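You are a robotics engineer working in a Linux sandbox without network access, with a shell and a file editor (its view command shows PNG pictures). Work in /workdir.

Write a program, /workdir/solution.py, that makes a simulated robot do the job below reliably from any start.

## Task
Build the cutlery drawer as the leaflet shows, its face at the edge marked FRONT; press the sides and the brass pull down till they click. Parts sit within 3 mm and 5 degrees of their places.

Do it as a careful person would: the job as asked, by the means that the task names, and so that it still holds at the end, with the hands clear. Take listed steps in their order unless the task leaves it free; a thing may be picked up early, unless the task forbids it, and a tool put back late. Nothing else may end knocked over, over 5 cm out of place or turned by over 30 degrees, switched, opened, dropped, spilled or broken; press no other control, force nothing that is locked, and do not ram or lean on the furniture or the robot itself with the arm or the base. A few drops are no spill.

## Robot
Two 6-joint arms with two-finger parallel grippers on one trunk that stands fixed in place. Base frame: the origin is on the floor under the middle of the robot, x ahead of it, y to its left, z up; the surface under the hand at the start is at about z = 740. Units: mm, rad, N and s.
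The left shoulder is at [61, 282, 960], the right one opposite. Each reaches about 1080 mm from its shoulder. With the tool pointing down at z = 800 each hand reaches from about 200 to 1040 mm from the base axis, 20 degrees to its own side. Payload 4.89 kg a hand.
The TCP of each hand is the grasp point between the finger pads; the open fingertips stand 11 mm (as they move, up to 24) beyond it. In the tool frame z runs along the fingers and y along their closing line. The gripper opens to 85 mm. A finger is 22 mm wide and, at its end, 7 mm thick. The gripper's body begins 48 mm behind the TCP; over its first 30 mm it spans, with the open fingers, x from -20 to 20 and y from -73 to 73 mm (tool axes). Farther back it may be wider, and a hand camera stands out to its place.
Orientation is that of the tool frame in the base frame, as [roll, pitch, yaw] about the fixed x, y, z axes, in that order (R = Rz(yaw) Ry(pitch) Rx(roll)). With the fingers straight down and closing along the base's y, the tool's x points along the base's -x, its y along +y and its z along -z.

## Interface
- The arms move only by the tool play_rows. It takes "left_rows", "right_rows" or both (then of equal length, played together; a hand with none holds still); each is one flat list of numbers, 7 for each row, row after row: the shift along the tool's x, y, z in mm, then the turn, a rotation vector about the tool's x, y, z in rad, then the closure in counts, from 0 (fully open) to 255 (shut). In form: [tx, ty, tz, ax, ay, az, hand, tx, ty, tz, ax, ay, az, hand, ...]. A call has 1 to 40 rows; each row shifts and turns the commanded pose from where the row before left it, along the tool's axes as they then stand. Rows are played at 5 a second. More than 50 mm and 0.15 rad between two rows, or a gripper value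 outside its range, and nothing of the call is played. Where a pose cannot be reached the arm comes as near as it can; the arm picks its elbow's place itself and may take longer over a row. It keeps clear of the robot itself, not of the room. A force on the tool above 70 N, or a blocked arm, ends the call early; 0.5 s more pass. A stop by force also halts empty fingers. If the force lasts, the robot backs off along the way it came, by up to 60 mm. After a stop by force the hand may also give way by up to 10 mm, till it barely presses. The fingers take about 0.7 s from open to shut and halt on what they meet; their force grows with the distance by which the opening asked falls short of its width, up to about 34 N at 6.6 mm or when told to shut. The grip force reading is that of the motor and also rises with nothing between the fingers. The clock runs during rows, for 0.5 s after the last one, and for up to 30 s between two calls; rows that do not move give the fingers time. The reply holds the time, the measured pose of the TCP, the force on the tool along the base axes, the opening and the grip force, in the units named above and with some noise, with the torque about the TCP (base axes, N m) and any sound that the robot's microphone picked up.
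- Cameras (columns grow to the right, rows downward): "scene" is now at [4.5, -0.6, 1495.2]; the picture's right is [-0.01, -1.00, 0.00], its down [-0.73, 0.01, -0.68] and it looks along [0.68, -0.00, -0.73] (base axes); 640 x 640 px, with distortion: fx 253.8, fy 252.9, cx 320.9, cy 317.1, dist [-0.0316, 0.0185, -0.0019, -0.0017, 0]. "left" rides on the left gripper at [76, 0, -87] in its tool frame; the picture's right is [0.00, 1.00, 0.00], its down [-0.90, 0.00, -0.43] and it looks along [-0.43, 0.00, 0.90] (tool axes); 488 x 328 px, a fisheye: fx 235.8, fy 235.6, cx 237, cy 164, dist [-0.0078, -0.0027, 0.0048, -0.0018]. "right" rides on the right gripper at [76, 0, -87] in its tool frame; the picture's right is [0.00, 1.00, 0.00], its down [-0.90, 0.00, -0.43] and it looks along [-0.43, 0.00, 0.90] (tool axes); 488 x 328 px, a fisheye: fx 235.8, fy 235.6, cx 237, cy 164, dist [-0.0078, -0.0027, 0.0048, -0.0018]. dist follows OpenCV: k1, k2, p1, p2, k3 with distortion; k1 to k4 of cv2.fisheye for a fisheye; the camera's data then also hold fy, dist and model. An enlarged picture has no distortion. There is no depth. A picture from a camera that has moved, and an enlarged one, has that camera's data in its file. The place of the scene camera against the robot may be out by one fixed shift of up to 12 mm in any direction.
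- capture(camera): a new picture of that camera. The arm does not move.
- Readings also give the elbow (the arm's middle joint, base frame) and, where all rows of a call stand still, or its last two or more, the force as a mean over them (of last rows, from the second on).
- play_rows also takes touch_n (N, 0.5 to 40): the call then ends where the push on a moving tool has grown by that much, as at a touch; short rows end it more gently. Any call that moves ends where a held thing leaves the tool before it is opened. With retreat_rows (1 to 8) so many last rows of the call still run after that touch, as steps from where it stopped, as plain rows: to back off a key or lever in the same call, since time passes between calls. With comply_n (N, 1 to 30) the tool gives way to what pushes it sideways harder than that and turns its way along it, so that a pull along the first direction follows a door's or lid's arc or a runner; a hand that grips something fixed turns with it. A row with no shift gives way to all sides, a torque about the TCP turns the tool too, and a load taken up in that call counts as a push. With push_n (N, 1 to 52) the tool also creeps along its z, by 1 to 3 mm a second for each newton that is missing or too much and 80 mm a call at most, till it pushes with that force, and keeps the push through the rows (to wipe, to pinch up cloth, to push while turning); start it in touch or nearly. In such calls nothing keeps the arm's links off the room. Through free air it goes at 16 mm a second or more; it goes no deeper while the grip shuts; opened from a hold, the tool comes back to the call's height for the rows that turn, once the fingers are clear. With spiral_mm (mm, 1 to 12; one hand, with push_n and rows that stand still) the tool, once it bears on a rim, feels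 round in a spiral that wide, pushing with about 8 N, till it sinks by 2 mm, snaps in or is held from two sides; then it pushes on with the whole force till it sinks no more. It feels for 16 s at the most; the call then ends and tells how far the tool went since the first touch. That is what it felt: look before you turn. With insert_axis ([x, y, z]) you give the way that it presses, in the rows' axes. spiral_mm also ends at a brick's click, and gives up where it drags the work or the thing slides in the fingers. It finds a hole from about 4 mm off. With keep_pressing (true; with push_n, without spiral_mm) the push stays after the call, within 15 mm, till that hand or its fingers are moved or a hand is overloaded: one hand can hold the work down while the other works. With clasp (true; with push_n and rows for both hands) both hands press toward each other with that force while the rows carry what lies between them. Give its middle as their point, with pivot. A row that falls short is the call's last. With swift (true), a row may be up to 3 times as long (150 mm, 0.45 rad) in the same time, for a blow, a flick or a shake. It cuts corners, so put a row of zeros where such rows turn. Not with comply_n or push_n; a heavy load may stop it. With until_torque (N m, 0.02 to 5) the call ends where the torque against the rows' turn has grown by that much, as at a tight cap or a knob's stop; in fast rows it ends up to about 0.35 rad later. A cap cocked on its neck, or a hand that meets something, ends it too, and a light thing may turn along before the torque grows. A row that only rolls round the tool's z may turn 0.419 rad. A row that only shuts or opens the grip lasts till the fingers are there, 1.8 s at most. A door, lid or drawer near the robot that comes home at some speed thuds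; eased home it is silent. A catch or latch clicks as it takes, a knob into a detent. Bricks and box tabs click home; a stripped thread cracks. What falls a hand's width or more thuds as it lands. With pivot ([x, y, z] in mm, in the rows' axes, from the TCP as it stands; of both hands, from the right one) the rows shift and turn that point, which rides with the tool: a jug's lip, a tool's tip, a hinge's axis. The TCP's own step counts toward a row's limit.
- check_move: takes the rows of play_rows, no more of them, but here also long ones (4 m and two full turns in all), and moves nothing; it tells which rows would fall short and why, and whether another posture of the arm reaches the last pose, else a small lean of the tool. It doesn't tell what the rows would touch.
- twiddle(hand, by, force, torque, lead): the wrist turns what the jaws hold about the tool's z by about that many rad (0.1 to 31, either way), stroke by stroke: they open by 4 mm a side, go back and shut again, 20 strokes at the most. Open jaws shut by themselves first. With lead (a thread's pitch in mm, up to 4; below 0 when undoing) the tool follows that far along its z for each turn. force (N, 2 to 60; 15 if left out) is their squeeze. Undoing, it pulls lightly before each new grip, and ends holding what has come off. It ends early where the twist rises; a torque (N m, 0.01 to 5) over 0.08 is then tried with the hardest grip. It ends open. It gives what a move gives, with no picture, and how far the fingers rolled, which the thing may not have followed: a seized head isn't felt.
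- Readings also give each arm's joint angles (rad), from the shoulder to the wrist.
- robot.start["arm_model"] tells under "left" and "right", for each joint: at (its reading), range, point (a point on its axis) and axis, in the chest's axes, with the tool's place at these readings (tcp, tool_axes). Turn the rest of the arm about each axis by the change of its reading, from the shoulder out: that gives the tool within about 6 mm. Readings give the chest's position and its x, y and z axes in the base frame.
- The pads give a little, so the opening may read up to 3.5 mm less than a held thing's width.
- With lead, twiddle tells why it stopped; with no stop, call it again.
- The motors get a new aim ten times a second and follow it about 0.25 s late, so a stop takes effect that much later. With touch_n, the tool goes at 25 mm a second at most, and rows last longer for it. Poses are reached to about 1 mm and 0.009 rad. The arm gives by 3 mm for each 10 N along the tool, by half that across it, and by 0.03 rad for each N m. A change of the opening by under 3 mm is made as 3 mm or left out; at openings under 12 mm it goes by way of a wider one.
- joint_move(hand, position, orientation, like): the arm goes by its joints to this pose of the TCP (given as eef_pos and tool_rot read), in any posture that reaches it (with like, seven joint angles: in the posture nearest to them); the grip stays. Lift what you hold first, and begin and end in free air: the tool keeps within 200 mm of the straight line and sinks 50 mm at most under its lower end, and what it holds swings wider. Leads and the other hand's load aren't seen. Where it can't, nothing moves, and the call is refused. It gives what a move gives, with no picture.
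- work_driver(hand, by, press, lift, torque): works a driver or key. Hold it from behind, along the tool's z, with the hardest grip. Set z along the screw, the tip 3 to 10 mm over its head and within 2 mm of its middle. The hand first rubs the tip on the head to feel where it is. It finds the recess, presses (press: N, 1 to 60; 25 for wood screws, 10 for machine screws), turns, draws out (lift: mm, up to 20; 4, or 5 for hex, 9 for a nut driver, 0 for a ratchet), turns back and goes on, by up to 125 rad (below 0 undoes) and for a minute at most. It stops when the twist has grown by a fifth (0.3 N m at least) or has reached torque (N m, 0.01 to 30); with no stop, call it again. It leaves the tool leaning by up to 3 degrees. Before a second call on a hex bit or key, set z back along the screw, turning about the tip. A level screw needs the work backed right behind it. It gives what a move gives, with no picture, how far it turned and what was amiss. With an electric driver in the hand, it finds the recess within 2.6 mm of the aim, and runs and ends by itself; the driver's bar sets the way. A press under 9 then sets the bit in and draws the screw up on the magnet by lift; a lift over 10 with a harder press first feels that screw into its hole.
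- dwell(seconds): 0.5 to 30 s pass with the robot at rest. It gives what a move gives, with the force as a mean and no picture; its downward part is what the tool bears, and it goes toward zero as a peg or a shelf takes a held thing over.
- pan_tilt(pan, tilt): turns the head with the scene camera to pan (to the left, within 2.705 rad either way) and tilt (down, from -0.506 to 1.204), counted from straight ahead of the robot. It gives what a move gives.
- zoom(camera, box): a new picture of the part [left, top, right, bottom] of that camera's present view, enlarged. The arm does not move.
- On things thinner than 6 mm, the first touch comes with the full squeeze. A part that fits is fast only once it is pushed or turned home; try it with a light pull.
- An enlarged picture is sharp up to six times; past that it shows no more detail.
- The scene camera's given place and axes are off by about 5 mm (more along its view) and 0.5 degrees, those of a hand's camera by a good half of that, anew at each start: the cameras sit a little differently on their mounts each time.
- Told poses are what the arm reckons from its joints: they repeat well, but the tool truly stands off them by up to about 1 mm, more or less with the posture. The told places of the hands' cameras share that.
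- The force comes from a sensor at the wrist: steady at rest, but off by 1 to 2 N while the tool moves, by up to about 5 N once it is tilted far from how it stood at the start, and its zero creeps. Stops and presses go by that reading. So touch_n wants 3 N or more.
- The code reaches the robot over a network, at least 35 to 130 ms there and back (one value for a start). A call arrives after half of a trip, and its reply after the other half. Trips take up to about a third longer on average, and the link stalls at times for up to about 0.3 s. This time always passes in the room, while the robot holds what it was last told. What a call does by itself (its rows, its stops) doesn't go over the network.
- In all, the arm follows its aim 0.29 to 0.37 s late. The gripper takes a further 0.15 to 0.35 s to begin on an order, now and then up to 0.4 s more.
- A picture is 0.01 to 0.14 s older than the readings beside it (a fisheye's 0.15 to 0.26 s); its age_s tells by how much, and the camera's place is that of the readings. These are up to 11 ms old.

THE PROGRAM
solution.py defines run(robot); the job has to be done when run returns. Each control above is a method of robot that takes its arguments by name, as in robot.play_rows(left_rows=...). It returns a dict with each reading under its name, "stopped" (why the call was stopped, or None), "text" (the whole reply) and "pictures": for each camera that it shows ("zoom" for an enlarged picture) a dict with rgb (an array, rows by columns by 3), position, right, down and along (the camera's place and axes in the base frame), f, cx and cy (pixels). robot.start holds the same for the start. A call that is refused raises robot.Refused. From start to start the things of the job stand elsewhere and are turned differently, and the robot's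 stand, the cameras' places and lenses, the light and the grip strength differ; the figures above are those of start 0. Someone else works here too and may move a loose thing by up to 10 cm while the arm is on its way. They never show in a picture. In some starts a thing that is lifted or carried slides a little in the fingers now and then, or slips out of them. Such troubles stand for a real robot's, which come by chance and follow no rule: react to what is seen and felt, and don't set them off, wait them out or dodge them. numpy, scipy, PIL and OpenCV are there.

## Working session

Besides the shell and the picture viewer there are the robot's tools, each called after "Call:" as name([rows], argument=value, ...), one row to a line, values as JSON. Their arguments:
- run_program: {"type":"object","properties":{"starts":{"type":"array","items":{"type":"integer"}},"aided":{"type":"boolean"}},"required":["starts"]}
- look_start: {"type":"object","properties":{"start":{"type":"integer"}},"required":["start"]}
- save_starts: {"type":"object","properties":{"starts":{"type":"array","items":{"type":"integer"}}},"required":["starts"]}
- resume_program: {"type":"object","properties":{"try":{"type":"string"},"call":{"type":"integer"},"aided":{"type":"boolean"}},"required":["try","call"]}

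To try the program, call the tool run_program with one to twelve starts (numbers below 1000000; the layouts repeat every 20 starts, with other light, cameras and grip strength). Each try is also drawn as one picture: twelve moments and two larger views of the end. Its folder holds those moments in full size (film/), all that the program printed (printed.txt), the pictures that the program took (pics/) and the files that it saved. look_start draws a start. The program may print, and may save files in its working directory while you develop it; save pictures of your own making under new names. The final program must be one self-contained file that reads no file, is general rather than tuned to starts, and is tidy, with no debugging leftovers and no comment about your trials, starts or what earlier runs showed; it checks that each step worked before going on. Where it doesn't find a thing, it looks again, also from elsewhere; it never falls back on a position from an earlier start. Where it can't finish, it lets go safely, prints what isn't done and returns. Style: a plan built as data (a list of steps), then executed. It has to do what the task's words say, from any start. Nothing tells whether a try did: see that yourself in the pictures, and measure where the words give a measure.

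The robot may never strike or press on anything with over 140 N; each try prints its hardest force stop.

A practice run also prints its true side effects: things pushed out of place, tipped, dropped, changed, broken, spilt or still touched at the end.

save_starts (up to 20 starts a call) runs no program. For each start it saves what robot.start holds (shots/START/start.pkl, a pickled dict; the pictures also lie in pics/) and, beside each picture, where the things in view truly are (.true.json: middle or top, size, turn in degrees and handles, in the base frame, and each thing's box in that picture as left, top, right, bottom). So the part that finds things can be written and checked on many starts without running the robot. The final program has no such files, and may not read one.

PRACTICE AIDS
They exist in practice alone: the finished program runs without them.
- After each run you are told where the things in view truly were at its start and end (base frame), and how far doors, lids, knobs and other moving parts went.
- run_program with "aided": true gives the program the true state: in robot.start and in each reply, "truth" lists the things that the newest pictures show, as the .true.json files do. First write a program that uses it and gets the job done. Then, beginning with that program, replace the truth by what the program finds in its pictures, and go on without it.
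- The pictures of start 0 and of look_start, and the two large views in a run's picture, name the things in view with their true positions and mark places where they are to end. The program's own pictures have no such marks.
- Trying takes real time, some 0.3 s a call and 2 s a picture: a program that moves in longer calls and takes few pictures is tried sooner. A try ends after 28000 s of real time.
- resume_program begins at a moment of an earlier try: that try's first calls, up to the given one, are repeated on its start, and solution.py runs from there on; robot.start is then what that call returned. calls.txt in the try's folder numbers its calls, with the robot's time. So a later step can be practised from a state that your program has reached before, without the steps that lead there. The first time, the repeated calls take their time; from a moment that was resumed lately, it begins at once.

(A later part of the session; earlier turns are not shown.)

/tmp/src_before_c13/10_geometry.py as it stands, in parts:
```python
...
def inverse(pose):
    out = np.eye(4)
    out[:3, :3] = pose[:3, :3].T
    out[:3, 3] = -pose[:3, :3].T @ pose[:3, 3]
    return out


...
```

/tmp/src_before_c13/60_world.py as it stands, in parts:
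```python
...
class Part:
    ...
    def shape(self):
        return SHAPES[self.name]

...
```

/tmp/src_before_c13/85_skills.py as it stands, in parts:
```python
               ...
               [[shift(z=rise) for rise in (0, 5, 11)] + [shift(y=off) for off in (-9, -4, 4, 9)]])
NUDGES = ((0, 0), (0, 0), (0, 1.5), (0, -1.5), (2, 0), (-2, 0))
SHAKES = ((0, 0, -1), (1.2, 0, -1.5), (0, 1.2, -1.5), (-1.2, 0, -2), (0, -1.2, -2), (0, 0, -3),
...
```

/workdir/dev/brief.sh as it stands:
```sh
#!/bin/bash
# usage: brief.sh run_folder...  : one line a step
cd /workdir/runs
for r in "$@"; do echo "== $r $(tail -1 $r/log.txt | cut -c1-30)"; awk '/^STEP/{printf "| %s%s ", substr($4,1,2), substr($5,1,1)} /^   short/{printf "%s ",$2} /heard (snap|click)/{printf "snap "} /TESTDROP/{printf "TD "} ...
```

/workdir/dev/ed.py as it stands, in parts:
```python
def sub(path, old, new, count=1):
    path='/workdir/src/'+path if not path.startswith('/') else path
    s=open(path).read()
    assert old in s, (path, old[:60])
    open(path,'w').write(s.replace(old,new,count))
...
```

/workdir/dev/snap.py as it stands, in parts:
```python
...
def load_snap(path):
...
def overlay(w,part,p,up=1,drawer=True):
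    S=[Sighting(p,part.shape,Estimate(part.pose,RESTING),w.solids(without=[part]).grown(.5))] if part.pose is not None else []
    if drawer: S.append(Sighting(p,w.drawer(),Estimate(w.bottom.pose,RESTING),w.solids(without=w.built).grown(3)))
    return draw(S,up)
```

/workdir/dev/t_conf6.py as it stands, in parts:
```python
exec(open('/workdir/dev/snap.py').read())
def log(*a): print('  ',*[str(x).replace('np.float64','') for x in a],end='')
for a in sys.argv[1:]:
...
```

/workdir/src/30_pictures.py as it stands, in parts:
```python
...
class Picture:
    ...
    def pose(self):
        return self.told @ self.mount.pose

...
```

```bash
cd /workdir; export OMP_NUM_THREADS=1 OPENBLAS_NUM_THREADS=1; awk '/^STEP 5 /,/^STEP 6 /' runs/032_start214/log.txt | sed -E 's/np.float64//g; s/ +/ /g' | cut -c1-150; ls runs/032_start214 | grep measure | head -20 | tr '\n' ' '; cat dev/t_big.py; for r in runs/03[12]*; do echo $r $(awk '/^STEP 5 /,/^STEP 6 /' $r/log.txt | grep "transfer\|short\|off " | sed -E 's/ +/ /g' | cut -c1-50 | tr '\n' ' '); done
```

```text
STEP 5 #160 back
[295s #160 cpu42] build_in back
[295s #160 cpu42] pick back
 scores ((0.81), (0.81))
 confirm [-0.2 -0.1 0. -0. 0. -1.4] err None
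 scores ((0.87), (0.86))
 confirm [ 0.3 -0.1 0. 0. 0. 1.1] err None
transfer right 3.277467321840855
[310s #170 cpu42] insert right back 
 drawer 0.86
 part 0.80 [ 0.3 -0.1 0.2 0.2 -1.6 -0.1] err None drawer [0.2 1. 1.3] err None
 drawer 0.88
 part 0.75 [-0.3 -0.3 0.6 0.2 -0.6 -0.1] err None drawer [-0.3 -0.5 -0.1] err None
 rim 63.5 force [0.4 1.6 5.4] [-0.36, -0.08, 0.04]
 rim 63.5 force [-0.6 0.5 4.2] [-0.42, -0.02, 0.0]
 short 65.0 (0, 0)
 drawer 0.89
 part 0.77 [ 1. 0.5 -0.2 0.1 -21.6 0.1] err None drawer [ 0.5 0.3 -0.3] err None
 drawer 0.87
 part 0.75 [-0.6 -0.6 -0.1 0.1 -1. 0.2] err None drawer [-0.8 -0.5 -0.1] err None
 rim 63.5 force [0. 2.4 4.7] [-0.42, -0.06, 0.03]
 rim 63.5 force [-0.1 2.3 4.6] [-0.44, -0.09, 0.03]
 rim 63.5 force [-0.2 -1.2 3.3] [-0.47, -0.09, 0.04]
 rim 63.5 force [0.1 0.2 3.5] [-0.45, -0.08, 0.05]
 short 64.9 (0, 0)
 drawer 0.90
 part 0.76 [ 1.3 0.5 0.6 0.1 -24.6 0.2] err None drawer [0.8 0.6 0.2] err None
 drawer 0.89
 part 0.76 [-0.2 0. 0.1 0.1 -0.2 0.2] err None drawer [-0. -0. -0.3] err None
 rim 63.5 force [-1.1 -0.6 9.6] [-0.13, 0.04, 0.02]
 rim 63.5 force [1.3 1.7 8.8] [-0.14, -0.07, 0.0]
 rim 63.5 force [-0.7 -0.2 9.4] [-0.16, -0.01, -0.01]
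 short 69.4 (0, 1.5)
 drawer 0.89
 part 0.77 [-0.2 0.1 -0.6 0.1 1.3 0.1] err None drawer [-0.2 0.2 0.1] err None
 drawer 0.88
 part 0.78 [ 0.3 -0.2 -0.2 0.1 -0. 0.1] err None drawer [ 0.2 -0.2 -0.3] err None
 rim 63.5 force [-0.2 0.2 -0.1] [-0.07, -0.05, -0.02]
 rim 58 force [-0.1 0.1 -0.3] [-0.05, -0.05, -0.01]
 short 0.4 (0, -1.5)
[386s #224 cpu46] secure back back
[386s #224 cpu46] inspect back 
 drawer 0.86
 part 0.88 [-0.2 -0.3 0.1 -0.8 -1.7 -1.4] err None drawer [-0.3 -0.2 0.2] err None
 off [-0.2 -0.3 0.2 -0.8 -1.7 -1.5]
STEP 6 #227 cross divider
snap_044_measure.pkl snap_075_measure.pkl snap_079_measure.pkl snap_095_measure.pkl snap_108_measure.pkl snap_113_measure.pkl snap_130_measure.pkl snap_145_measure.pkl snap_148_measure.pkl snap_160_measure.pkl snap_174_measure.pkl snap_177_measure.pkl snap_186_measure.pkl snap_189_measure.pkl snap_200_measure.pkl snap_203_measure.pkl snap_213_measure.pkl snap_216_measure.pkl snap_227_measure.pkl snap_244_measure.pkl exec(open('/workdir/dev/snap.py').read())
ims=[]
for a in sys.argv[1:]:
    r,n,idx=a.split(':')
    d,w,part,pics=load_snap(f'{r}:{n}')
    for i in map(int,idx.split(',')):
        im=np.ascontiguousarray(overlay(w,part,pics[i],2,False) if part.pose is not None else pics[i].rgb)
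        s=700/max(im.shape[:2]); im=cv2.resize(im,None,fx=s,fy=s,interpolation=cv2.INTER_AREA); o=np.zeros((700,700,3),np.uint8); o[:im.shape[0],:im.shape[1]]=im[:700,:700]
        cv2.putText(o,f'{r[-7:]}:{n}:{i}',(4,16),0,0.55,(255,255,0),2); ims.append(o)
while len(ims)%2: ims.append(np.zeros((700,700,3),np.uint8))
cv2.imwrite('/workdir/pics/v.png',np.vstack([np.hstack(ims[i:i+2]) for i in range(0,len(ims),2)])[...,::-1])
runs/031_start200 transfer right 5.109413268434902 short 0.2 (0, 0) off [-0.3 0.1 -0. -0.3 1.2 1.6]
runs/031_start201 transfer right 3.6070134059035603 short -0.4 (0, 0) off [-0.1 -0.4 -0.5 1.7 0.6 1.7]
runs/031_start202 transfer right 3.318511167588985 short -0.2 (0, 0) off [-0.7 0.1 1.6 3.9 -2.5 -0.6]
runs/031_start203 transfer right 3.4784342715473207 short 0.5 (0, 0) off [-0.2 0.2 0.2 1.3 -1.2 0.7]
runs/031_start204 transfer right 0.06637151633440752 short 0.1 (0, 0) off [ 0.4 0.1 -0.1 -0.8 -1.8 -2. ]
runs/031_start205 transfer right 3.2721993406241587 short 68.7 (0, 0) short 64.3 (0, 0) short 68.8 (0, 1.5) short 0.7 (0, -1.5) off [-0.1 -0.8 0.7 0.4 -0.3 -0.2]
runs/031_start206 transfer right 3.2538690432438955 short 0.6 (0, 0) off [-0.7 -0.2 0.5 -0.4 0.4 -1.8]
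runs/031_start207 transfer right 3.2701348080075268 short 64.9 (0, 0) short 64.3 (0, 0) short 68.9 (0, 1.5) short 0.4 (0, -1.5) off [ 0.1 -1.4 1.5 3.7 -0.5 -1.6]
runs/031_start208 transfer right 0.419432811787606 short -0.0 (0, 0) off [ 0.2 -0.3 -0.1 -0. 0.6 0.9]
runs/031_start209 transfer right 3.5712045440890794 short 0.8 (0, 0) off [-0.1 -0.5 0.8 0.7 -1.5 -1.6]
runs/032_start210 transfer right 3.599763037847153 short -0.7 (0, 0) off [ 0. -0.1 -0.4 0.7 2. -0.1]
runs/032_start211 transfer right 3.2440113196950984 short 0.1 (0, 0) off [ 0.2 -0.3 0.2 -0.3 0.7 1. ]
runs/032_start212 transfer right 3.4977592629244385 short 0.3 (0, 0) off [-0.1 -0.3 0.2 -0.2 -0. 0.5]
runs/032_start213 transfer right 3.583048292705306 short -0.2 (0, 0) off [ 0.2 -0.1 -0.1 2.2 2.3 -5.1]
runs/032_start214 transfer right 3.277467321840855 short 65.0 (0, 0) short 64.9 (0, 0) short 69.4 (0, 1.5) short 0.4 (0, -1.5) off [-0.2 -0.3 0.2 -0.8 -1.7 -1.5]
runs/032_start215 transfer right 3.93727051568453 short -0.3 (0, 0) off [-0.2 -0. -0.1 -1.5 -0.5 0.7]
runs/032_start216 transfer right 3.273698189665148 short 0.9 (0, 0) off [ 0.1 -0.6 0.6 1. -1.5 -1.8]
runs/032_start217 transfer right 3.6140836391177915 short -0.7 (0, 0) off [ 0.3 -0.5 -0.5 -0.4 3. -0.8]
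runs/032_start218 transfer right 3.3485802223389634 short 0.4 (0, 0) off [-0.3 -0.4 0.9 5.6 -4. -0.4]
runs/032_start219 transfer right 3.469578262839112 short 0.4 (0, 0) off [-0.4 -0.1 -0.2 -3.2 -2.1 2.7]
```

```bash
cd /workdir; export OMP_NUM_THREADS=1 OPENBLAS_NUM_THREADS=1; python3 - <<'E'
exec(open('/workdir/dev/snap.py').read())
d,w,part,pics=load_snap('032_start214:177')
print([ (p.cam,p.rgb.shape) for p in pics]); print(d['tools'][1].round(2)); print(part.pose.round(2)); print((inverse(w.bottom.pose)@part.pose).round(2))
ims=[]
for p in pics:
    im=np.ascontiguousarray(overlay(w,part,p,2,True)); s=950/max(im.shape[:2]); im=cv2.resize(im,None,fx=s,fy=s,interpolation=cv2.INTER_AREA); o=np.zeros((950,950,3),np.uint8); o[:im.shape[0],:im.shape[1]]=im[:950,:950]; ims.append(o)
cv2.imwrite('/workdir/pics/v.png',np.hstack(ims)[...,::-1])
E
```

```text
[('right', (328, 488, 3)), ('scene', (640, 640, 3))]
[[  0.03   1.     0.   846.9 ]
 [  1.    -0.03  -0.01 -60.9 ]
 [ -0.01   0.    -1.   903.4 ]
 [  0.     0.     0.     1.  ]]
[[ -0.03   1.    -0.   846.89]
 [ -1.    -0.03   0.   -61.75]
 [  0.     0.     1.   858.63]
 [  0.     0.     0.     1.  ]]
[[  1.    -0.    -0.    -0.51]
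 [  0.     1.    -0.   123.56]
 [  0.     0.     1.   112.63]
 [  0.     0.     0.     1.  ]]
```

View /workdir/pics/v.png

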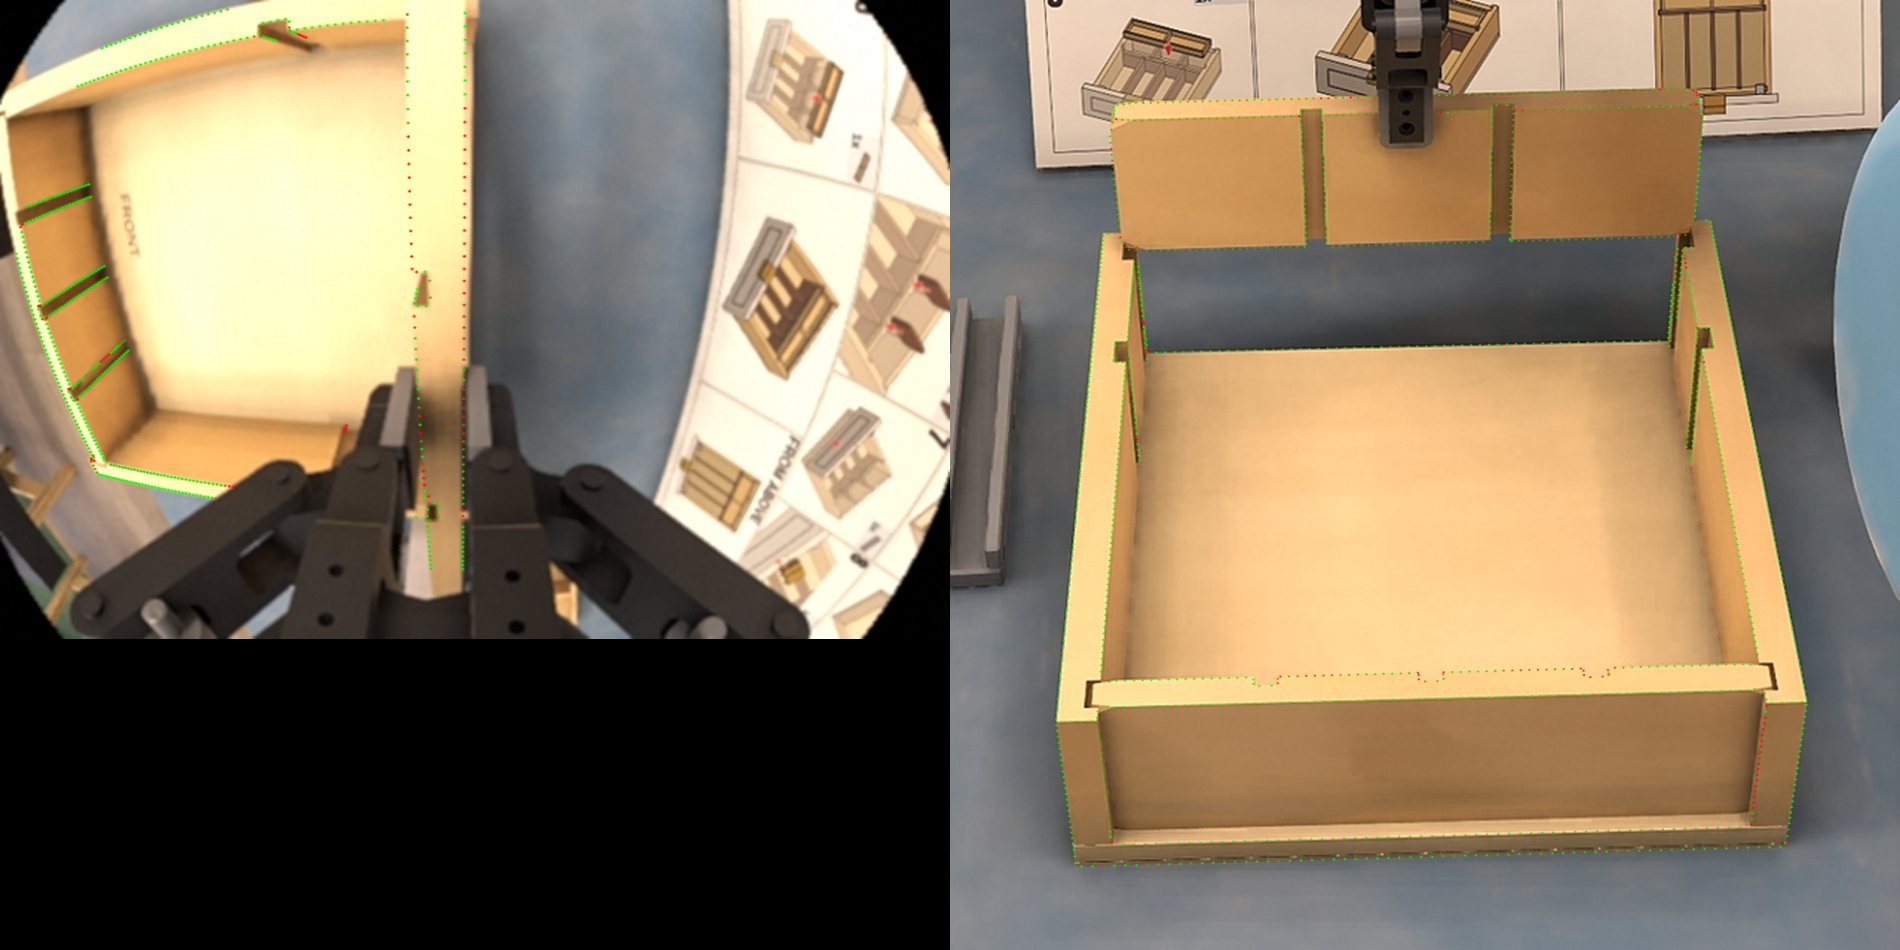

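```bash
cd /workdir; for b in 020 021 022 023 024 025 026 027 031 032; do n=0; d=""; for r in runs/${b}_*; do [ -f $r/log.txt ] || continue; n=$((n+1)); k=$(grep -c "SETBACK.*slipped" $r/log.txt); [ $k -gt 0 ] && d="$d ${r##*start}:$(grep "SETBACK.*slipped" $r/log.txt | awk '{printf "%s,", substr($3,1,5)}')$(grep -q 'Given up' $r/printed.txt && echo FAIL)"; done; echo "$b n=$n $d"; done
```

```text
020 n=1 
021 n=12  101:cross,pull, 110:long,
022 n=12  120:right,FAIL 128:face, 132:cross,till,till, 133:right,right,FAIL 135:right,right,FAIL
023 n=12  120:cross, 133:right,short, 135:till,till, 142:cross,face,FAIL 159:left,right,
024 n=1 
025 n=1 
026 n=12  165:back,long, 179:long,
027 n=10  183:back,back,face,face,FAIL 184:cross,long,face,FAIL 189:cross,right,
031 n=10  203:long,
032 n=10 
```

```bash
cd /workdir; python3 - <<'E'
exec(open('dev/ed.py').read())
sub('85_skills.py','NUDGES = ((0, 0), (0, 0), (0, 1.5), (0, -1.5), (2, 0), (-2, 0))','NUDGES = ((0, 0), (0, 0), (0, -1.5), (0, 1.5), (2, 0), (-2, 0), (0, -2.8), (0, 2.8))')
E
bash dev/build.sh dev/hooks.py dev/hooks2.py dev/x_drop.py; grep -n "^RESUME\|^ATTEMPTS" solution.py
```

```text
2557:ATTEMPTS = 12
2839:RESUME, STOP_AT, LOST = None, None, None
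2887:ATTEMPTS = 7
```

Call:
run_program(starts=[30,31,32,33,34,35,36,37,38,39])

```text
start 30: the program ran to its end; ended at 952 s after 318 calls; force stops 0; side effects: none; picture: runs/033_start30/film.png
truly, at the start (base frame, mm): drawer bottom middle [736.0, 31.0, 746.0], turned 93.0 degrees; inner front middle [625.0, -295.0, 784.0], turned -90.0 degrees; drawer back middle [670.0, -295.0, 784.0], turned -90.0 degrees; cross divider middle [508.0, -86.0, 762.0], turned 63.0 degrees; long divider middle [715.0, 310.0, 772.0], turned 0.0 degrees; long divider middle [715.0, 348.0, 772.0], turned 0.0 degrees; long divider middle [715.0, 386.0, 772.0], turned 0.0 degrees; short divider middle [669.0, 424.0, 772.0], turned 0.0 degrees; short divider middle [761.0, 424.0, 772.0], turned 0.0 degrees; drawer face middle [732.0, -295.0, 797.0], turned -90.0 degrees; top till middle [864.0, -386.0, 751.0], turned -105.0 degrees; left drawer side middle [715.0, 269.0, 779.0], turned -90.0 degrees; right drawer side middle [715.0, 225.0, 779.0], turned -90.0 degrees; edge pull middle [973.0, 335.0, 748.0], turned -147.0 degrees
truly, at the end (base frame, mm): drawer bottom middle [670.0, 14.0, 746.0], turned 93.0 degrees; inner front middle [793.0, 21.0, 786.0], turned -87.0 degrees; drawer back middle [689.0, -290.0, 784.0], turned -90.0 degrees; cross divider middle [589.0, -490.0, 762.0], turned -27.0 degrees; long divider middle [715.0, 310.0, 772.0], turned 0.0 degrees; long divider middle [715.0, 348.0, 772.0], turned 0.0 degrees; long divider middle [715.0, 386.0, 772.0], turned 0.0 degrees; short divider middle [669.0, 424.0, 772.0], turned 0.0 degrees; short divider middle [761.0, 424.0, 772.0], turned 0.0 degrees; drawer face middle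 [738.0, -295.0, 797.0], turned -90.0 degrees; top till middle [864.0, -386.0, 751.0], turned -105.0 degrees; left drawer side middle [677.0, -109.0, 782.0], turned 93.0 degrees; right drawer side middle [663.0, 137.0, 782.0], turned 93.0 degrees; edge pull middle [973.0, 335.0, 748.0], turned -147.0 degrees
Given up: no hand can take the back to its seat. Not done: building in the back, building in the cross divider, building in the long divider, building in the long divider, building in the long divider, building in the short divider, building in the short divider, building in the face, building in the pull, building in the till, making sure of the catches.

start 31: the program ran to its end; ended at 1687 s after 684 calls; force stops 0; side effects: none; picture: runs/033_start31/film.png
truly, at the start (base frame, mm): drawer bottom middle [701.0, 65.0, 746.0], turned -83.0 degrees; inner front middle [625.0, -245.0, 784.0], turned -90.0 degrees; drawer back middle [670.0, -245.0, 784.0], turned -90.0 degrees; cross divider middle [516.0, -213.0, 762.0], turned -130.0 degrees; long divider middle [715.0, 360.0, 772.0], turned 0.0 degrees; long divider middle [715.0, 398.0, 772.0], turned 0.0 degrees; long divider middle [715.0, 436.0, 772.0], turned 0.0 degrees; short divider middle [669.0, 474.0, 772.0], turned 0.0 degrees; short divider middle [761.0, 474.0, 772.0], turned 0.0 degrees; drawer face middle [732.0, -245.0, 797.0], turned -90.0 degrees; top till middle [961.0, -244.0, 751.0], turned -86.0 degrees; left drawer side middle [715.0, 319.0, 779.0], turned -90.0 degrees; right drawer side middle [715.0, 275.0, 779.0], turned -90.0 degrees; edge pull middle [968.0, 450.0, 748.0], turned -26.0 degrees
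truly, at the end (base frame, mm): drawer bottom middle [657.0, 48.0, 746.0], turned -83.0 degrees; inner front middle [535.0, 32.0, 786.0], turned -83.0 degrees; drawer back middle [780.0, 64.0, 786.0], turned -83.0 degrees; cross divider middle [715.0, 55.0, 774.0], turned 97.0 degrees; long divider middle [618.0, 101.0, 774.0], turned 7.0 degrees; long divider middle [626.0, 44.0, 774.0], turned 7.0 degrees; long divider middle [633.0, -14.0, 774.0], turned 8.0 degrees; short divider middle [743.0, 98.0, 774.0], turned 8.0 degrees; short divider middle [753.0, 20.0, 774.0], turned 8.0 degrees; drawer face middle [525.0, 30.0, 790.0], turned -83.0 degrees; top till middle [961.0, -244.0, 751.0], turned -86.0 degrees; left drawer side middle [642.0, 170.0, 782.0], turned -83.0 degrees; right drawer side middle [673.0, -74.0, 782.0], turned -83.0 degrees; edge pull middle [539.0, 278.0, 748.0], turned 132.0 degrees
Given up: the right hand fell short of its goal. Not done: building in the pull, building in the till, making sure of the catches.

start 32: the program ran to its end; ended at 877 s after 428 calls; force stops 0; side effects: none; picture: runs/033_start32/film.png
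truly, at the start (base frame, mm): drawer bottom middle [629.0, -112.0, 746.0], turned 178.0 degrees; inner front middle [625.0, -445.0, 784.0], turned -90.0 degrees; drawer back middle [670.0, -445.0, 784.0], turned -90.0 degrees; cross divider middle [519.0, -386.0, 762.0], turned 58.0 degrees; long divider middle [715.0, 160.0, 772.0], turned 0.0 degrees; long divider middle [715.0, 198.0, 772.0], turned 0.0 degrees; long divider middle [715.0, 236.0, 772.0], turned 0.0 degrees; short divider middle [669.0, 274.0, 772.0], turned 0.0 degrees; short divider middle [761.0, 274.0, 772.0], turned 0.0 degrees; drawer face middle [732.0, -445.0, 797.0], turned -90.0 degrees; top till middle [883.0, -400.0, 751.0], turned 91.0 degrees; left drawer side middle [715.0, 119.0, 779.0], turned -90.0 degrees; right drawer side middle [715.0, 75.0, 779.0], turned -90.0 degrees; edge pull middle [840.0, 349.0, 748.0], turned -9.0 degrees
truly, at the end (base frame, mm): drawer bottom middle [643.0, -130.0, 746.0], turned 178.0 degrees; inner front middle [648.0, -6.0, 786.0], turned 178.0 degrees; drawer back middle [639.0, -253.0, 786.0], turned 178.0 degrees; cross divider middle [641.0, -188.0, 774.0], turned 178.0 degrees; long divider middle [703.0, -99.0, 774.0], turned -92.0 degrees; long divider middle [645.0, -97.0, 774.0], turned -92.0 degrees; long divider middle [587.0, -95.0, 774.0], turned -92.0 degrees; short divider middle [687.0, -118.0, 774.0], turned 92.0 degrees; short divider middle [761.0, 274.0, 772.0], turned 0.0 degrees; drawer face middle [732.0, -446.0, 797.0], turned -90.0 degrees; top till middle [883.0, -400.0, 751.0], turned 91.0 degrees; left drawer side middle [766.0, -134.0, 782.0], turned 178.0 degrees; right drawer side middle [520.0, -125.0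, 782.0], turned 178.0 degrees; edge pull middle [840.0, 349.0, 748.0], turned -9.0 degrees
Given up: no hand can take the short divider to its seat. Not done: building in the short divider, building in the short divider, building in the face, building in the pull, building in the till, making sure of the catches.

start 33: the program ran to its end; ended at 3010 s after 839 calls; force stops 0; side effects: dr back on the floor; picture: runs/033_start33/film.png
truly, at the start (base frame, mm): drawer bottom middle [804.0, -12.0, 746.0], turned 84.0 degrees; inner front middle [775.0, -345.0, 784.0], turned -90.0 degrees; drawer back middle [820.0, -345.0, 784.0], turned -90.0 degrees; cross divider middle [651.0, -299.0, 762.0], turned -62.0 degrees; long divider middle [865.0, 260.0, 772.0], turned 0.0 degrees; long divider middle [865.0, 298.0, 772.0], turned 0.0 degrees; long divider middle [865.0, 336.0, 772.0], turned 0.0 degrees; short divider middle [819.0, 374.0, 772.0], turned 0.0 degrees; short divider middle [911.0, 374.0, 772.0], turned 0.0 degrees; drawer face middle [882.0, -345.0, 797.0], turned -90.0 degrees; top till middle [1017.0, -411.0, 751.0], turned 64.0 degrees; left drawer side middle [865.0, 219.0, 779.0], turned -90.0 degrees; right drawer side middle [865.0, 175.0, 779.0], turned -90.0 degrees; edge pull middle [950.0, 460.0, 748.0], turned -65.0 degrees
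truly, at the end (base frame, mm): drawer bottom middle [749.0, -18.0, 746.0], turned 80.0 degrees; inner front middle [870.0, -38.0, 786.0], turned -100.0 degrees; drawer back middle [349.0, -233.0, 6.0], turned -134.0 degrees; cross divider middle [639.0, -309.0, 762.0], turned -59.0 degrees; long divider middle [865.0, 260.0, 772.0], turned 0.0 degrees; long divider middle [865.0, 298.0, 772.0], turned 0.0 degrees; long divider middle [865.0, 336.0, 772.0], turned 0.0 degrees; short divider middle [819.0, 374.0, 772.0], turned 0.0 degrees; short divider middle [911.0, 374.0, 772.0], turned 0.0 degrees; drawer face middle [882.0, -345.0, 797.0], turned -90.0 degrees; top till middle [1017.0, -411.0, 751.0], turned 64.0 degrees; left drawer side middle [729.0, -139.0, 782.0], turned 80.0 degrees; right drawer side middle [770.0, 103.0, 782.0], turned 80.0 degrees; edge pull middle [950.0, 460.0, 748.0], turned -65.0 degrees
Given up: the back isn't to be seen. Not done: building in the back, building in the cross divider, building in the long divider, building in the long divider, building in the long divider, building in the short divider, building in the short divider, building in the face, building in the pull, building in the till, making sure of the catches.

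start 34: the program ran to its end; ended at 1008 s after 478 calls; force stops 0; side effects: none; picture: runs/033_start34/film.png
truly, at the start (base frame, mm): drawer bottom middle [754.0, -78.0, 746.0], turned -95.0 degrees; inner front middle [725.0, -395.0, 784.0], turned -90.0 degrees; drawer back middle [770.0, -395.0, 784.0], turned -90.0 degrees; cross divider middle [611.0, -333.0, 746.0], turned 103.0 degrees; long divider middle [815.0, 210.0, 772.0], turned 0.0 degrees; long divider middle [815.0, 248.0, 772.0], turned 0.0 degrees; long divider middle [815.0, 286.0, 772.0], turned 0.0 degrees; short divider middle [769.0, 324.0, 772.0], turned 0.0 degrees; short divider middle [861.0, 324.0, 772.0], turned 0.0 degrees; drawer face middle [832.0, -395.0, 797.0], turned -90.0 degrees; top till middle [928.0, -401.0, 751.0], turned -81.0 degrees; left drawer side middle [815.0, 169.0, 779.0], turned -90.0 degrees; right drawer side middle [815.0, 125.0, 779.0], turned -90.0 degrees; edge pull middle [1039.0, 317.0, 748.0], turned -20.0 degrees
truly, at the end (base frame, mm): drawer bottom middle [722.0, -59.0, 746.0], turned -95.0 degrees; inner front middle [599.0, -48.0, 786.0], turned -95.0 degrees; drawer back middle [845.0, -69.0, 786.0], turned -95.0 degrees; cross divider middle [780.0, -63.0, 774.0], turned -95.0 degrees; long divider middle [694.0, 2.0, 774.0], turned -5.0 degrees; long divider middle [685.0, -113.0, 774.0], turned -5.0 degrees; long divider middle [690.0, -56.0, 774.0], turned -5.0 degrees; short divider middle [815.0, -28.0, 774.0], turned -5.0 degrees; short divider middle [808.0, -105.0, 774.0], turned -5.0 degrees; drawer face middle [750.0, -265.0, 803.0], turned -80.0 degrees; top till middle [928.0, -401.0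, 751.0], turned -81.0 degrees; left drawer side middle [732.0, 64.0, 782.0], turned -95.0 degrees; right drawer side middle [712.0, -181.0, 782.0], turned -95.0 degrees; edge pull middle [1039.0, 317.0, 748.0], turned -20.0 degrees
Given up: no hand can take the face to its seat. Not done: building in the face, building in the pull, building in the till, making sure of the catches.

start 35: the program ran to its end; ended at 1015 s after 405 calls; force stops 0; side effects: none; picture: runs/033_start35/film.png
truly, at the start (base frame, mm): drawer bottom middle [783.0, -29.0, 746.0], turned -100.0 degrees; inner front middle [725.0, -345.0, 784.0], turned -90.0 degrees; drawer back middle [770.0, -345.0, 784.0], turned -90.0 degrees; cross divider middle [617.0, -324.0, 762.0], turned -93.0 degrees; long divider middle [815.0, 260.0, 772.0], turned 0.0 degrees; long divider middle [815.0, 298.0, 772.0], turned 0.0 degrees; long divider middle [815.0, 336.0, 772.0], turned 0.0 degrees; short divider middle [769.0, 374.0, 772.0], turned 0.0 degrees; short divider middle [861.0, 374.0, 772.0], turned 0.0 degrees; drawer face middle [832.0, -345.0, 797.0], turned -90.0 degrees; top till middle [986.0, -425.0, 751.0], turned 53.0 degrees; left drawer side middle [815.0, 219.0, 779.0], turned -90.0 degrees; right drawer side middle [815.0, 175.0, 779.0], turned -90.0 degrees; edge pull middle [635.0, 302.0, 748.0], turned -104.0 degrees
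truly, at the end (base frame, mm): drawer bottom middle [717.0, -9.0, 746.0], turned -98.0 degrees; inner front middle [595.0, 7.0, 786.0], turned -98.0 degrees; drawer back middle [839.0, -26.0, 786.0], turned -98.0 degrees; cross divider middle [774.0, -16.0, 774.0], turned -98.0 degrees; long divider middle [693.0, 53.0, 774.0], turned -7.0 degrees; long divider middle [684.0, -4.0, 774.0], turned -7.0 degrees; long divider middle [676.0, -62.0, 774.0], turned -7.0 degrees; short divider middle [808.0, 50.0, 774.0], turned 70.0 degrees; short divider middle [861.0, 374.0, 772.0], turned 0.0 degrees; drawer face middle [832.0, -345.0, 797.0], turned -90.0 degrees; top till middle [986.0, -425.0, 751.0], turned 53.0 degrees; left drawer side middle [734.0, 113.0, 782.0], turned -98.0 degrees; right drawer side middle [700.0, -131.0, 782.0], turned -98.0 degrees; edge pull middle [635.0, 302.0, 748.0], turned -104.0 degrees
Given up: no hand can take the short divider to its seat. Not done: building in the short divider, building in the short divider, building in the face, building in the pull, building in the till, making sure of the catches.

start 36: the program ran to its end; ended at 579 s after 177 calls; force stops 0; side effects: none; picture: runs/033_start36/film.png
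truly, at the start (base frame, mm): drawer bottom middle [708.0, -55.0, 746.0], turned -87.0 degrees; inner front middle [625.0, -395.0, 784.0], turned -90.0 degrees; drawer back middle [670.0, -395.0, 784.0], turned -90.0 degrees; cross divider middle [580.0, -395.0, 772.0], turned -90.0 degrees; long divider middle [715.0, 210.0, 772.0], turned 0.0 degrees; long divider middle [715.0, 248.0, 772.0], turned 0.0 degrees; long divider middle [715.0, 286.0, 772.0], turned 0.0 degrees; short divider middle [669.0, 324.0, 772.0], turned 0.0 degrees; short divider middle [761.0, 324.0, 772.0], turned 0.0 degrees; drawer face middle [732.0, -395.0, 797.0], turned -90.0 degrees; top till middle [838.0, -354.0, 751.0], turned -110.0 degrees; left drawer side middle [715.0, 169.0, 779.0], turned -90.0 degrees; right drawer side middle [715.0, 125.0, 779.0], turned -90.0 degrees; edge pull middle [775.0, 401.0, 748.0], turned 86.0 degrees
truly, at the end (base frame, mm): drawer bottom middle [677.0, -73.0, 746.0], turned -87.0 degrees; inner front middle [625.0, -395.0, 784.0], turned -90.0 degrees; drawer back middle [670.0, -395.0, 784.0], turned -90.0 degrees; cross divider middle [580.0, -395.0, 772.0], turned -90.0 degrees; long divider middle [754.0, 212.0, 773.0], turned 0.0 degrees; long divider middle [715.0, 248.0, 772.0], turned 0.0 degrees; long divider middle [715.0, 286.0, 772.0], turned 0.0 degrees; short divider middle [669.0, 324.0, 772.0], turned 0.0 degrees; short divider middle [761.0, 324.0, 772.0], turned 0.0 degrees; drawer face middle [732.0, -395.0, 797.0], turned -90.0 degrees; top till middle [838.0, -354.0, 751.0], turned -110.0 degrees; left drawer side middle [728.0, 168.0, 779.0], turned -154.0 degrees; right drawer side middle [728.0, 121.0, 780.0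], turned -90.0 degrees; edge pull middle [775.0, 401.0, 748.0], turned 86.0 degrees
Given up: no hand can take the left side to its seat. Not done: building in the left side, building in the right side, building in the inner front, building in the back, building in the cross divider, building in the long divider, building in the long divider, building in the long divider, building in the short divider, building in the short divider, building in the face, building in the pull, building in the till, making sure of the catches.

start 37: the program ran to its end; ended at 397 s after 156 calls; force stops 0; side effects: none; picture: runs/033_start37/film.png
truly, at the start (base frame, mm): drawer bottom middle [806.0, 4.0, 746.0], turned 93.0 degrees; inner front middle [725.0, -345.0, 784.0], turned -90.0 degrees; drawer back middle [770.0, -345.0, 784.0], turned -90.0 degrees; cross divider middle [787.0, -172.0, 762.0], turned -179.0 degrees; long divider middle [815.0, 260.0, 772.0], turned 0.0 degrees; long divider middle [815.0, 298.0, 772.0], turned 0.0 degrees; long divider middle [815.0, 336.0, 772.0], turned 0.0 degrees; short divider middle [769.0, 374.0, 772.0], turned 0.0 degrees; short divider middle [861.0, 374.0, 772.0], turned 0.0 degrees; drawer face middle [832.0, -345.0, 797.0], turned -90.0 degrees; top till middle [1002.0, -367.0, 751.0], turned -158.0 degrees; left drawer side middle [815.0, 219.0, 779.0], turned -90.0 degrees; right drawer side middle [815.0, 175.0, 779.0], turned -90.0 degrees; edge pull middle [1100.0, 312.0, 748.0], turned -172.0 degrees
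truly, at the end (base frame, mm): drawer bottom middle [714.0, -55.0, 746.0], turned 93.0 degrees; inner front middle [725.0, -351.0, 784.0], turned -91.0 degrees; drawer back middle [770.0, -345.0, 784.0], turned -90.0 degrees; cross divider middle [764.0, -595.0, 762.0], turned -179.0 degrees; long divider middle [815.0, 260.0, 772.0], turned 0.0 degrees; long divider middle [815.0, 298.0, 772.0], turned 0.0 degrees; long divider middle [815.0, 336.0, 772.0], turned 0.0 degrees; short divider middle [769.0, 374.0, 772.0], turned 0.0 degrees; short divider middle [861.0, 374.0, 772.0], turned 0.0 degrees; drawer face middle [832.0, -347.0, 797.0], turned -90.0 degrees; top till middle [1002.0, -367.0, 751.0], turned -158.0 degrees; left drawer side middle [729.0, -187.0, 759.0], turned -87.0 degrees; right drawer side middle [815.0, 175.0, 779.0], turned -90.0 degrees; edge pull middle [1100.0, 312.0, 748.0], turned -172.0 degrees
Given up: the right hand got no hold of the left side. Not done: building in the left side, building in the right side, building in the inner front, building in the back, building in the cross divider, building in the long divider, building in the long divider, building in the long divider, building in the short divider, building in the short divider, building in the face, building in the pull, building in the till, making sure of the catches.

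start 38: the program ran to its end; ended at 1454 s after 517 calls; force stops 0; side effects: dr cross on the floor; picture: runs/033_start38/film.png
truly, at the start (base frame, mm): drawer bottom middle [673.0, 20.0, 746.0], turned -3.0 degrees; inner front middle [625.0, -295.0, 784.0], turned -90.0 degrees; drawer back middle [670.0, -295.0, 784.0], turned -90.0 degrees; cross divider middle [477.0, -164.0, 762.0], turned -101.0 degrees; long divider middle [715.0, 310.0, 772.0], turned 0.0 degrees; long divider middle [715.0, 348.0, 772.0], turned 0.0 degrees; long divider middle [715.0, 386.0, 772.0], turned 0.0 degrees; short divider middle [669.0, 424.0, 772.0], turned 0.0 degrees; short divider middle [761.0, 424.0, 772.0], turned 0.0 degrees; drawer face middle [732.0, -295.0, 797.0], turned -90.0 degrees; top till middle [956.0, -303.0, 751.0], turned 133.0 degrees; left drawer side middle [715.0, 269.0, 779.0], turned -90.0 degrees; right drawer side middle [715.0, 225.0, 779.0], turned -90.0 degrees; edge pull middle [877.0, 378.0, 748.0], turned -34.0 degrees
truly, at the end (base frame, mm): drawer bottom middle [673.0, 20.0, 746.0], turned -3.0 degrees; inner front middle [625.0, -295.0, 784.0], turned -90.0 degrees; drawer back middle [670.0, -295.0, 784.0], turned -90.0 degrees; cross divider middle [350.0, -517.0, 6.0], turned 44.0 degrees; long divider middle [715.0, 310.0, 772.0], turned 0.0 degrees; long divider middle [715.0, 348.0, 772.0], turned 0.0 degrees; long divider middle [715.0, 386.0, 772.0], turned 0.0 degrees; short divider middle [669.0, 424.0, 772.0], turned 0.0 degrees; short divider middle [761.0, 424.0, 772.0], turned 0.0 degrees; drawer face middle [732.0, -295.0, 797.0], turned -90.0 degrees; top till middle [956.0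, -303.0, 751.0], turned 133.0 degrees; left drawer side middle [715.0, 269.0, 779.0], turned -90.0 degrees; right drawer side middle [715.0, 225.0, 779.0], turned -90.0 degrees; edge pull middle [877.0, 378.0, 748.0], turned -34.0 degrees
Given up: the cross divider isn't to be seen. Not done: laying out the bottom, building in the left side, building in the right side, building in the inner front, building in the back, building in the cross divider, building in the long divider, building in the long divider, building in the long divider, building in the short divider, building in the short divider, building in the face, building in the pull, building in the till, making sure of the catches.

start 39: the program ran to its end; ended at 1162 s after 560 calls; force stops 0; side effects: none; picture: runs/033_start39/film.png
truly, at the start (base frame, mm): drawer bottom middle [733.0, 29.0, 746.0], turned -175.0 degrees; inner front middle [625.0, -295.0, 784.0], turned -90.0 degrees; drawer back middle [670.0, -295.0, 784.0], turned -90.0 degrees; cross divider middle [518.0, -118.0, 762.0], turned -121.0 degrees; long divider middle [715.0, 310.0, 772.0], turned 0.0 degrees; long divider middle [715.0, 348.0, 772.0], turned 0.0 degrees; long divider middle [715.0, 386.0, 772.0], turned 0.0 degrees; short divider middle [669.0, 424.0, 772.0], turned 0.0 degrees; short divider middle [761.0, 424.0, 772.0], turned 0.0 degrees; drawer face middle [732.0, -295.0, 797.0], turned -90.0 degrees; top till middle [926.0, -271.0, 751.0], turned 26.0 degrees; left drawer side middle [715.0, 269.0, 779.0], turned -90.0 degrees; right drawer side middle [715.0, 225.0, 779.0], turned -90.0 degrees; edge pull middle [958.0, 444.0, 748.0], turned 11.0 degrees
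truly, at the end (base frame, mm): drawer bottom middle [725.0, 14.0, 746.0], turned -175.0 degrees; inner front middle [714.0, 137.0, 786.0], turned -175.0 degrees; drawer back middle [736.0, -108.0, 786.0], turned -175.0 degrees; cross divider middle [730.0, -43.0, 774.0], turned -175.0 degrees; long divider middle [780.0, 52.0, 774.0], turned -85.0 degrees; long divider middle [664.0, 42.0, 774.0], turned -85.0 degrees; long divider middle [722.0, 47.0, 774.0], turned -85.0 degrees; short divider middle [772.0, -73.0, 774.0], turned -85.0 degrees; short divider middle [694.0, -79.0, 774.0], turned -85.0 degrees; drawer face middle [712.0, 147.0, 790.0], turned -175.0 degrees; top till middle [926.0, -271.0, 751.0], turned 26.0 degrees; left drawer side middle [847.0, 25.0, 782.0], turned -175.0 degrees; right drawer side middle [602.0, 3.0, 782.0], turned -175.0 degrees; edge pull middle [712.0, 156.0, 837.0], turned -175.0 degrees
Given up: the pull isn't where it was. Not done: building in the pull, building in the till, making sure of the catches.
```

```bash
cd /workdir; bash dev/brief.sh $(ls runs | grep ^033) | sed 's/<no hand can take the/<NH/g; s/ to its seat//g; s/slipped out of the [a-z]* hand/slip/g' | cut -c1-700
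```

```text
== 033_start30 end 952 318 cpu 594.683500344
|  |  set_down drag | les TD <the left side slip> find 1.8 press snap | ris 1.3 press snap | inf TD <the inner front slip> find hand_over 0.2 | ba TD <the back slip> find drag find drag find drag find <NH back> find find <NH back> find find <NH back> find find <NH back> find find <NH back> find find <NH back> |  
== 033_start31 end 1687 684 cpu 879.088761471
|  |  set_down TD <the cross divider slip> find drag | les TD <the left side slip> find press <the left side stands higher than it seemed> press snap | ris 1.8 press snap | inf 0.2 | ba 0.7 | crd hand_over -0.3 | lod -0.7 | lod THUD TD <the long divider slip> find 0.7 | lod 0.2 | shd 0.4 | shd 0.4 | fa -0.8 | pu TD <the pull slip> find drag find hand_over <the right hand fell short of its goal> hand_over <the right hand fell short of its goal> set_down find hand_over <the right hand fell short of its goal> hand_over <the right hand fell short of its goal> set_down find hand_over <the right hand fell short of its goal> hand_over <the right hand fell short of its goal> |  set_down 
== 033_start32 end 877 428 cpu 259.413000541
|  |  set_down drag | les 1.5 press snap | ris 1.7 press snap | inf -0.0 | ba TD <the back slip> find -0.0 | crd -0.0 | lod TD <the long divider slip> find hand_over -0.5 | lod 0.2 | lod 0.2 | shd TD <the short divider slip> find <NH short divider> find <NH short divider> find <NH short divider> find <NH short divider> find <NH short divider> find <NH short divider> |  
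== 033_start33 end 3010 839 cpu 1890.08805766
|  |  drag | les TD <the left side slip> find hand_over 1.5 press snap | ris hand_over 1.6 press snap | inf TD <the inner front slip> find drag find hand_over -0.2 | ba THUD TD <the back slip> find <the back isn't to be seen> find <the back isn't to be seen> find <the back isn't to be seen> find <the back isn't to be seen> find <the back isn't to be seen> find <the back isn't to be seen> |  
== 033_start34 end 1008 478 cpu 369.804465675
|  |  set_down drag | les 2.8 press snap | ris 1.9 press snap | inf -0.1 | ba -0.1 | crd hand_over -0.0 | lod -0.4 | lod 0.2 | lod 0.6 | shd 0.6 | shd 0.2 | fa TD <the face slip> find <NH face> find <NH face> find <NH face> find <NH face> find <NH face> find <NH face> |  
== 033_start35 end 1015 405 cpu 409.825150217
|  |  drag | les 0.8 press snap | ris 1.9 press snap | inf 0.1 | ba 0.3 | crd -0.3 | lod 0.5 | lod 0.5 | lod -0.9 | shd TD <the short divider slip> find <NH short divider> find <NH short divider> find <NH short divider> find <NH short divider> find <NH short divider> find <NH short divider> |  
== 033_start36 end 579 177 cpu 364.366477023
|  |  drag | les TD <the left side slip> find drag find drag find drag find <NH left side> find find find <NH left side> find find find <NH left side> find find find <NH left side> find find find <NH left side> find find find <NH left side> |  
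== 033_start37 end 397 156 cpu 160.956267419
|  |  set_down drag | les TD <the left side slip> find hand_over <the right hand got no hold of the left side> hand_over <the right hand got no hold of the left side> find hand_over <the right hand got no hold of the left side> hand_over <the right hand got no hold of the left side> find hand_over <the right hand got no hold of the left side> hand_over <the right hand got no hold of the left side> |  
== 033_start38 end 1454 517 cpu 699.197160442
|  |  set_down THUD TD <the cross divider slip> find <the cross divider isn't to be seen> find <the cross divider isn't to be seen> find <the cross divider isn't to be seen> find <the cross divider isn't to be seen> find <the cross divider isn't to be seen> find <the cross divider isn't to be seen> |  
== 033_start39 end 1162 560 cpu 728.675112567
|  |  set_down THUD TD <the cross divider slip> find drag | les 1.8 press snap | ris 1.8 press snap | inf -0.1 | ba TD <the back slip> find hand_over 0.0 | crd -0.5 | lod TD <the long divider slip> find -0.5 | lod 0.4 | lod 0.2 | shd -0.4 | shd 0.0 | fa 0.2 | pu TD <the pull slip> find hand_over <the pull isn't where it was> find hand_over <the pull isn't where it was> find hand_over <the pull isn't where it was> find hand_over <the pull isn't where it was> find hand_over <the pull isn't where it was> find hand_over <the pull isn't where it was> |  
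```

```bash
cd /workdir; ls runs/033_start30/film; cat > dev/lastpic.py <<'E'
# montage of the last find snapshot of some runs
exec(open('/workdir/dev/snap.py').read())
ims=[]
for r in sys.argv[1:]:
    f=sorted(glob.glob(f'/workdir/runs/{r}/snap_*_find.pkl'))[-1] if ':' not in r else r
    d,w,part,pics=load_snap(f)
    for p in (pics[-2],pics[-1]):
        im=np.ascontiguousarray(p.rgb); im=cv2.resize(im,(480,480),interpolation=cv2.INTER_AREA)
        cv2.putText(im,f'{r[-7:]} {f[-12:-9]} {part.name}',(4,16),0,0.55,(255,255,0),2); ims.append(im)
while len(ims)%4: ims.append(np.zeros((480,480,3),np.uint8))
cv2.imwrite('/workdir/pics/v.png',np.vstack([np.hstack(ims[i:i+4]) for i in range(0,len(ims),4)])[...,::-1])
E
python3 dev/lastpic.py 033_start30 033_start31 033_start32 033_start34 033_start35 033_start36 033_start37 033_start39
```

```text
00_0s.png
01_28s.png
02_78s.png
03_102s.png
04_130s.png
05_183s.png
06_245s.png
07_307s.png
08_406s.png
09_576s.png
10_784s.png
11_952s.png
```

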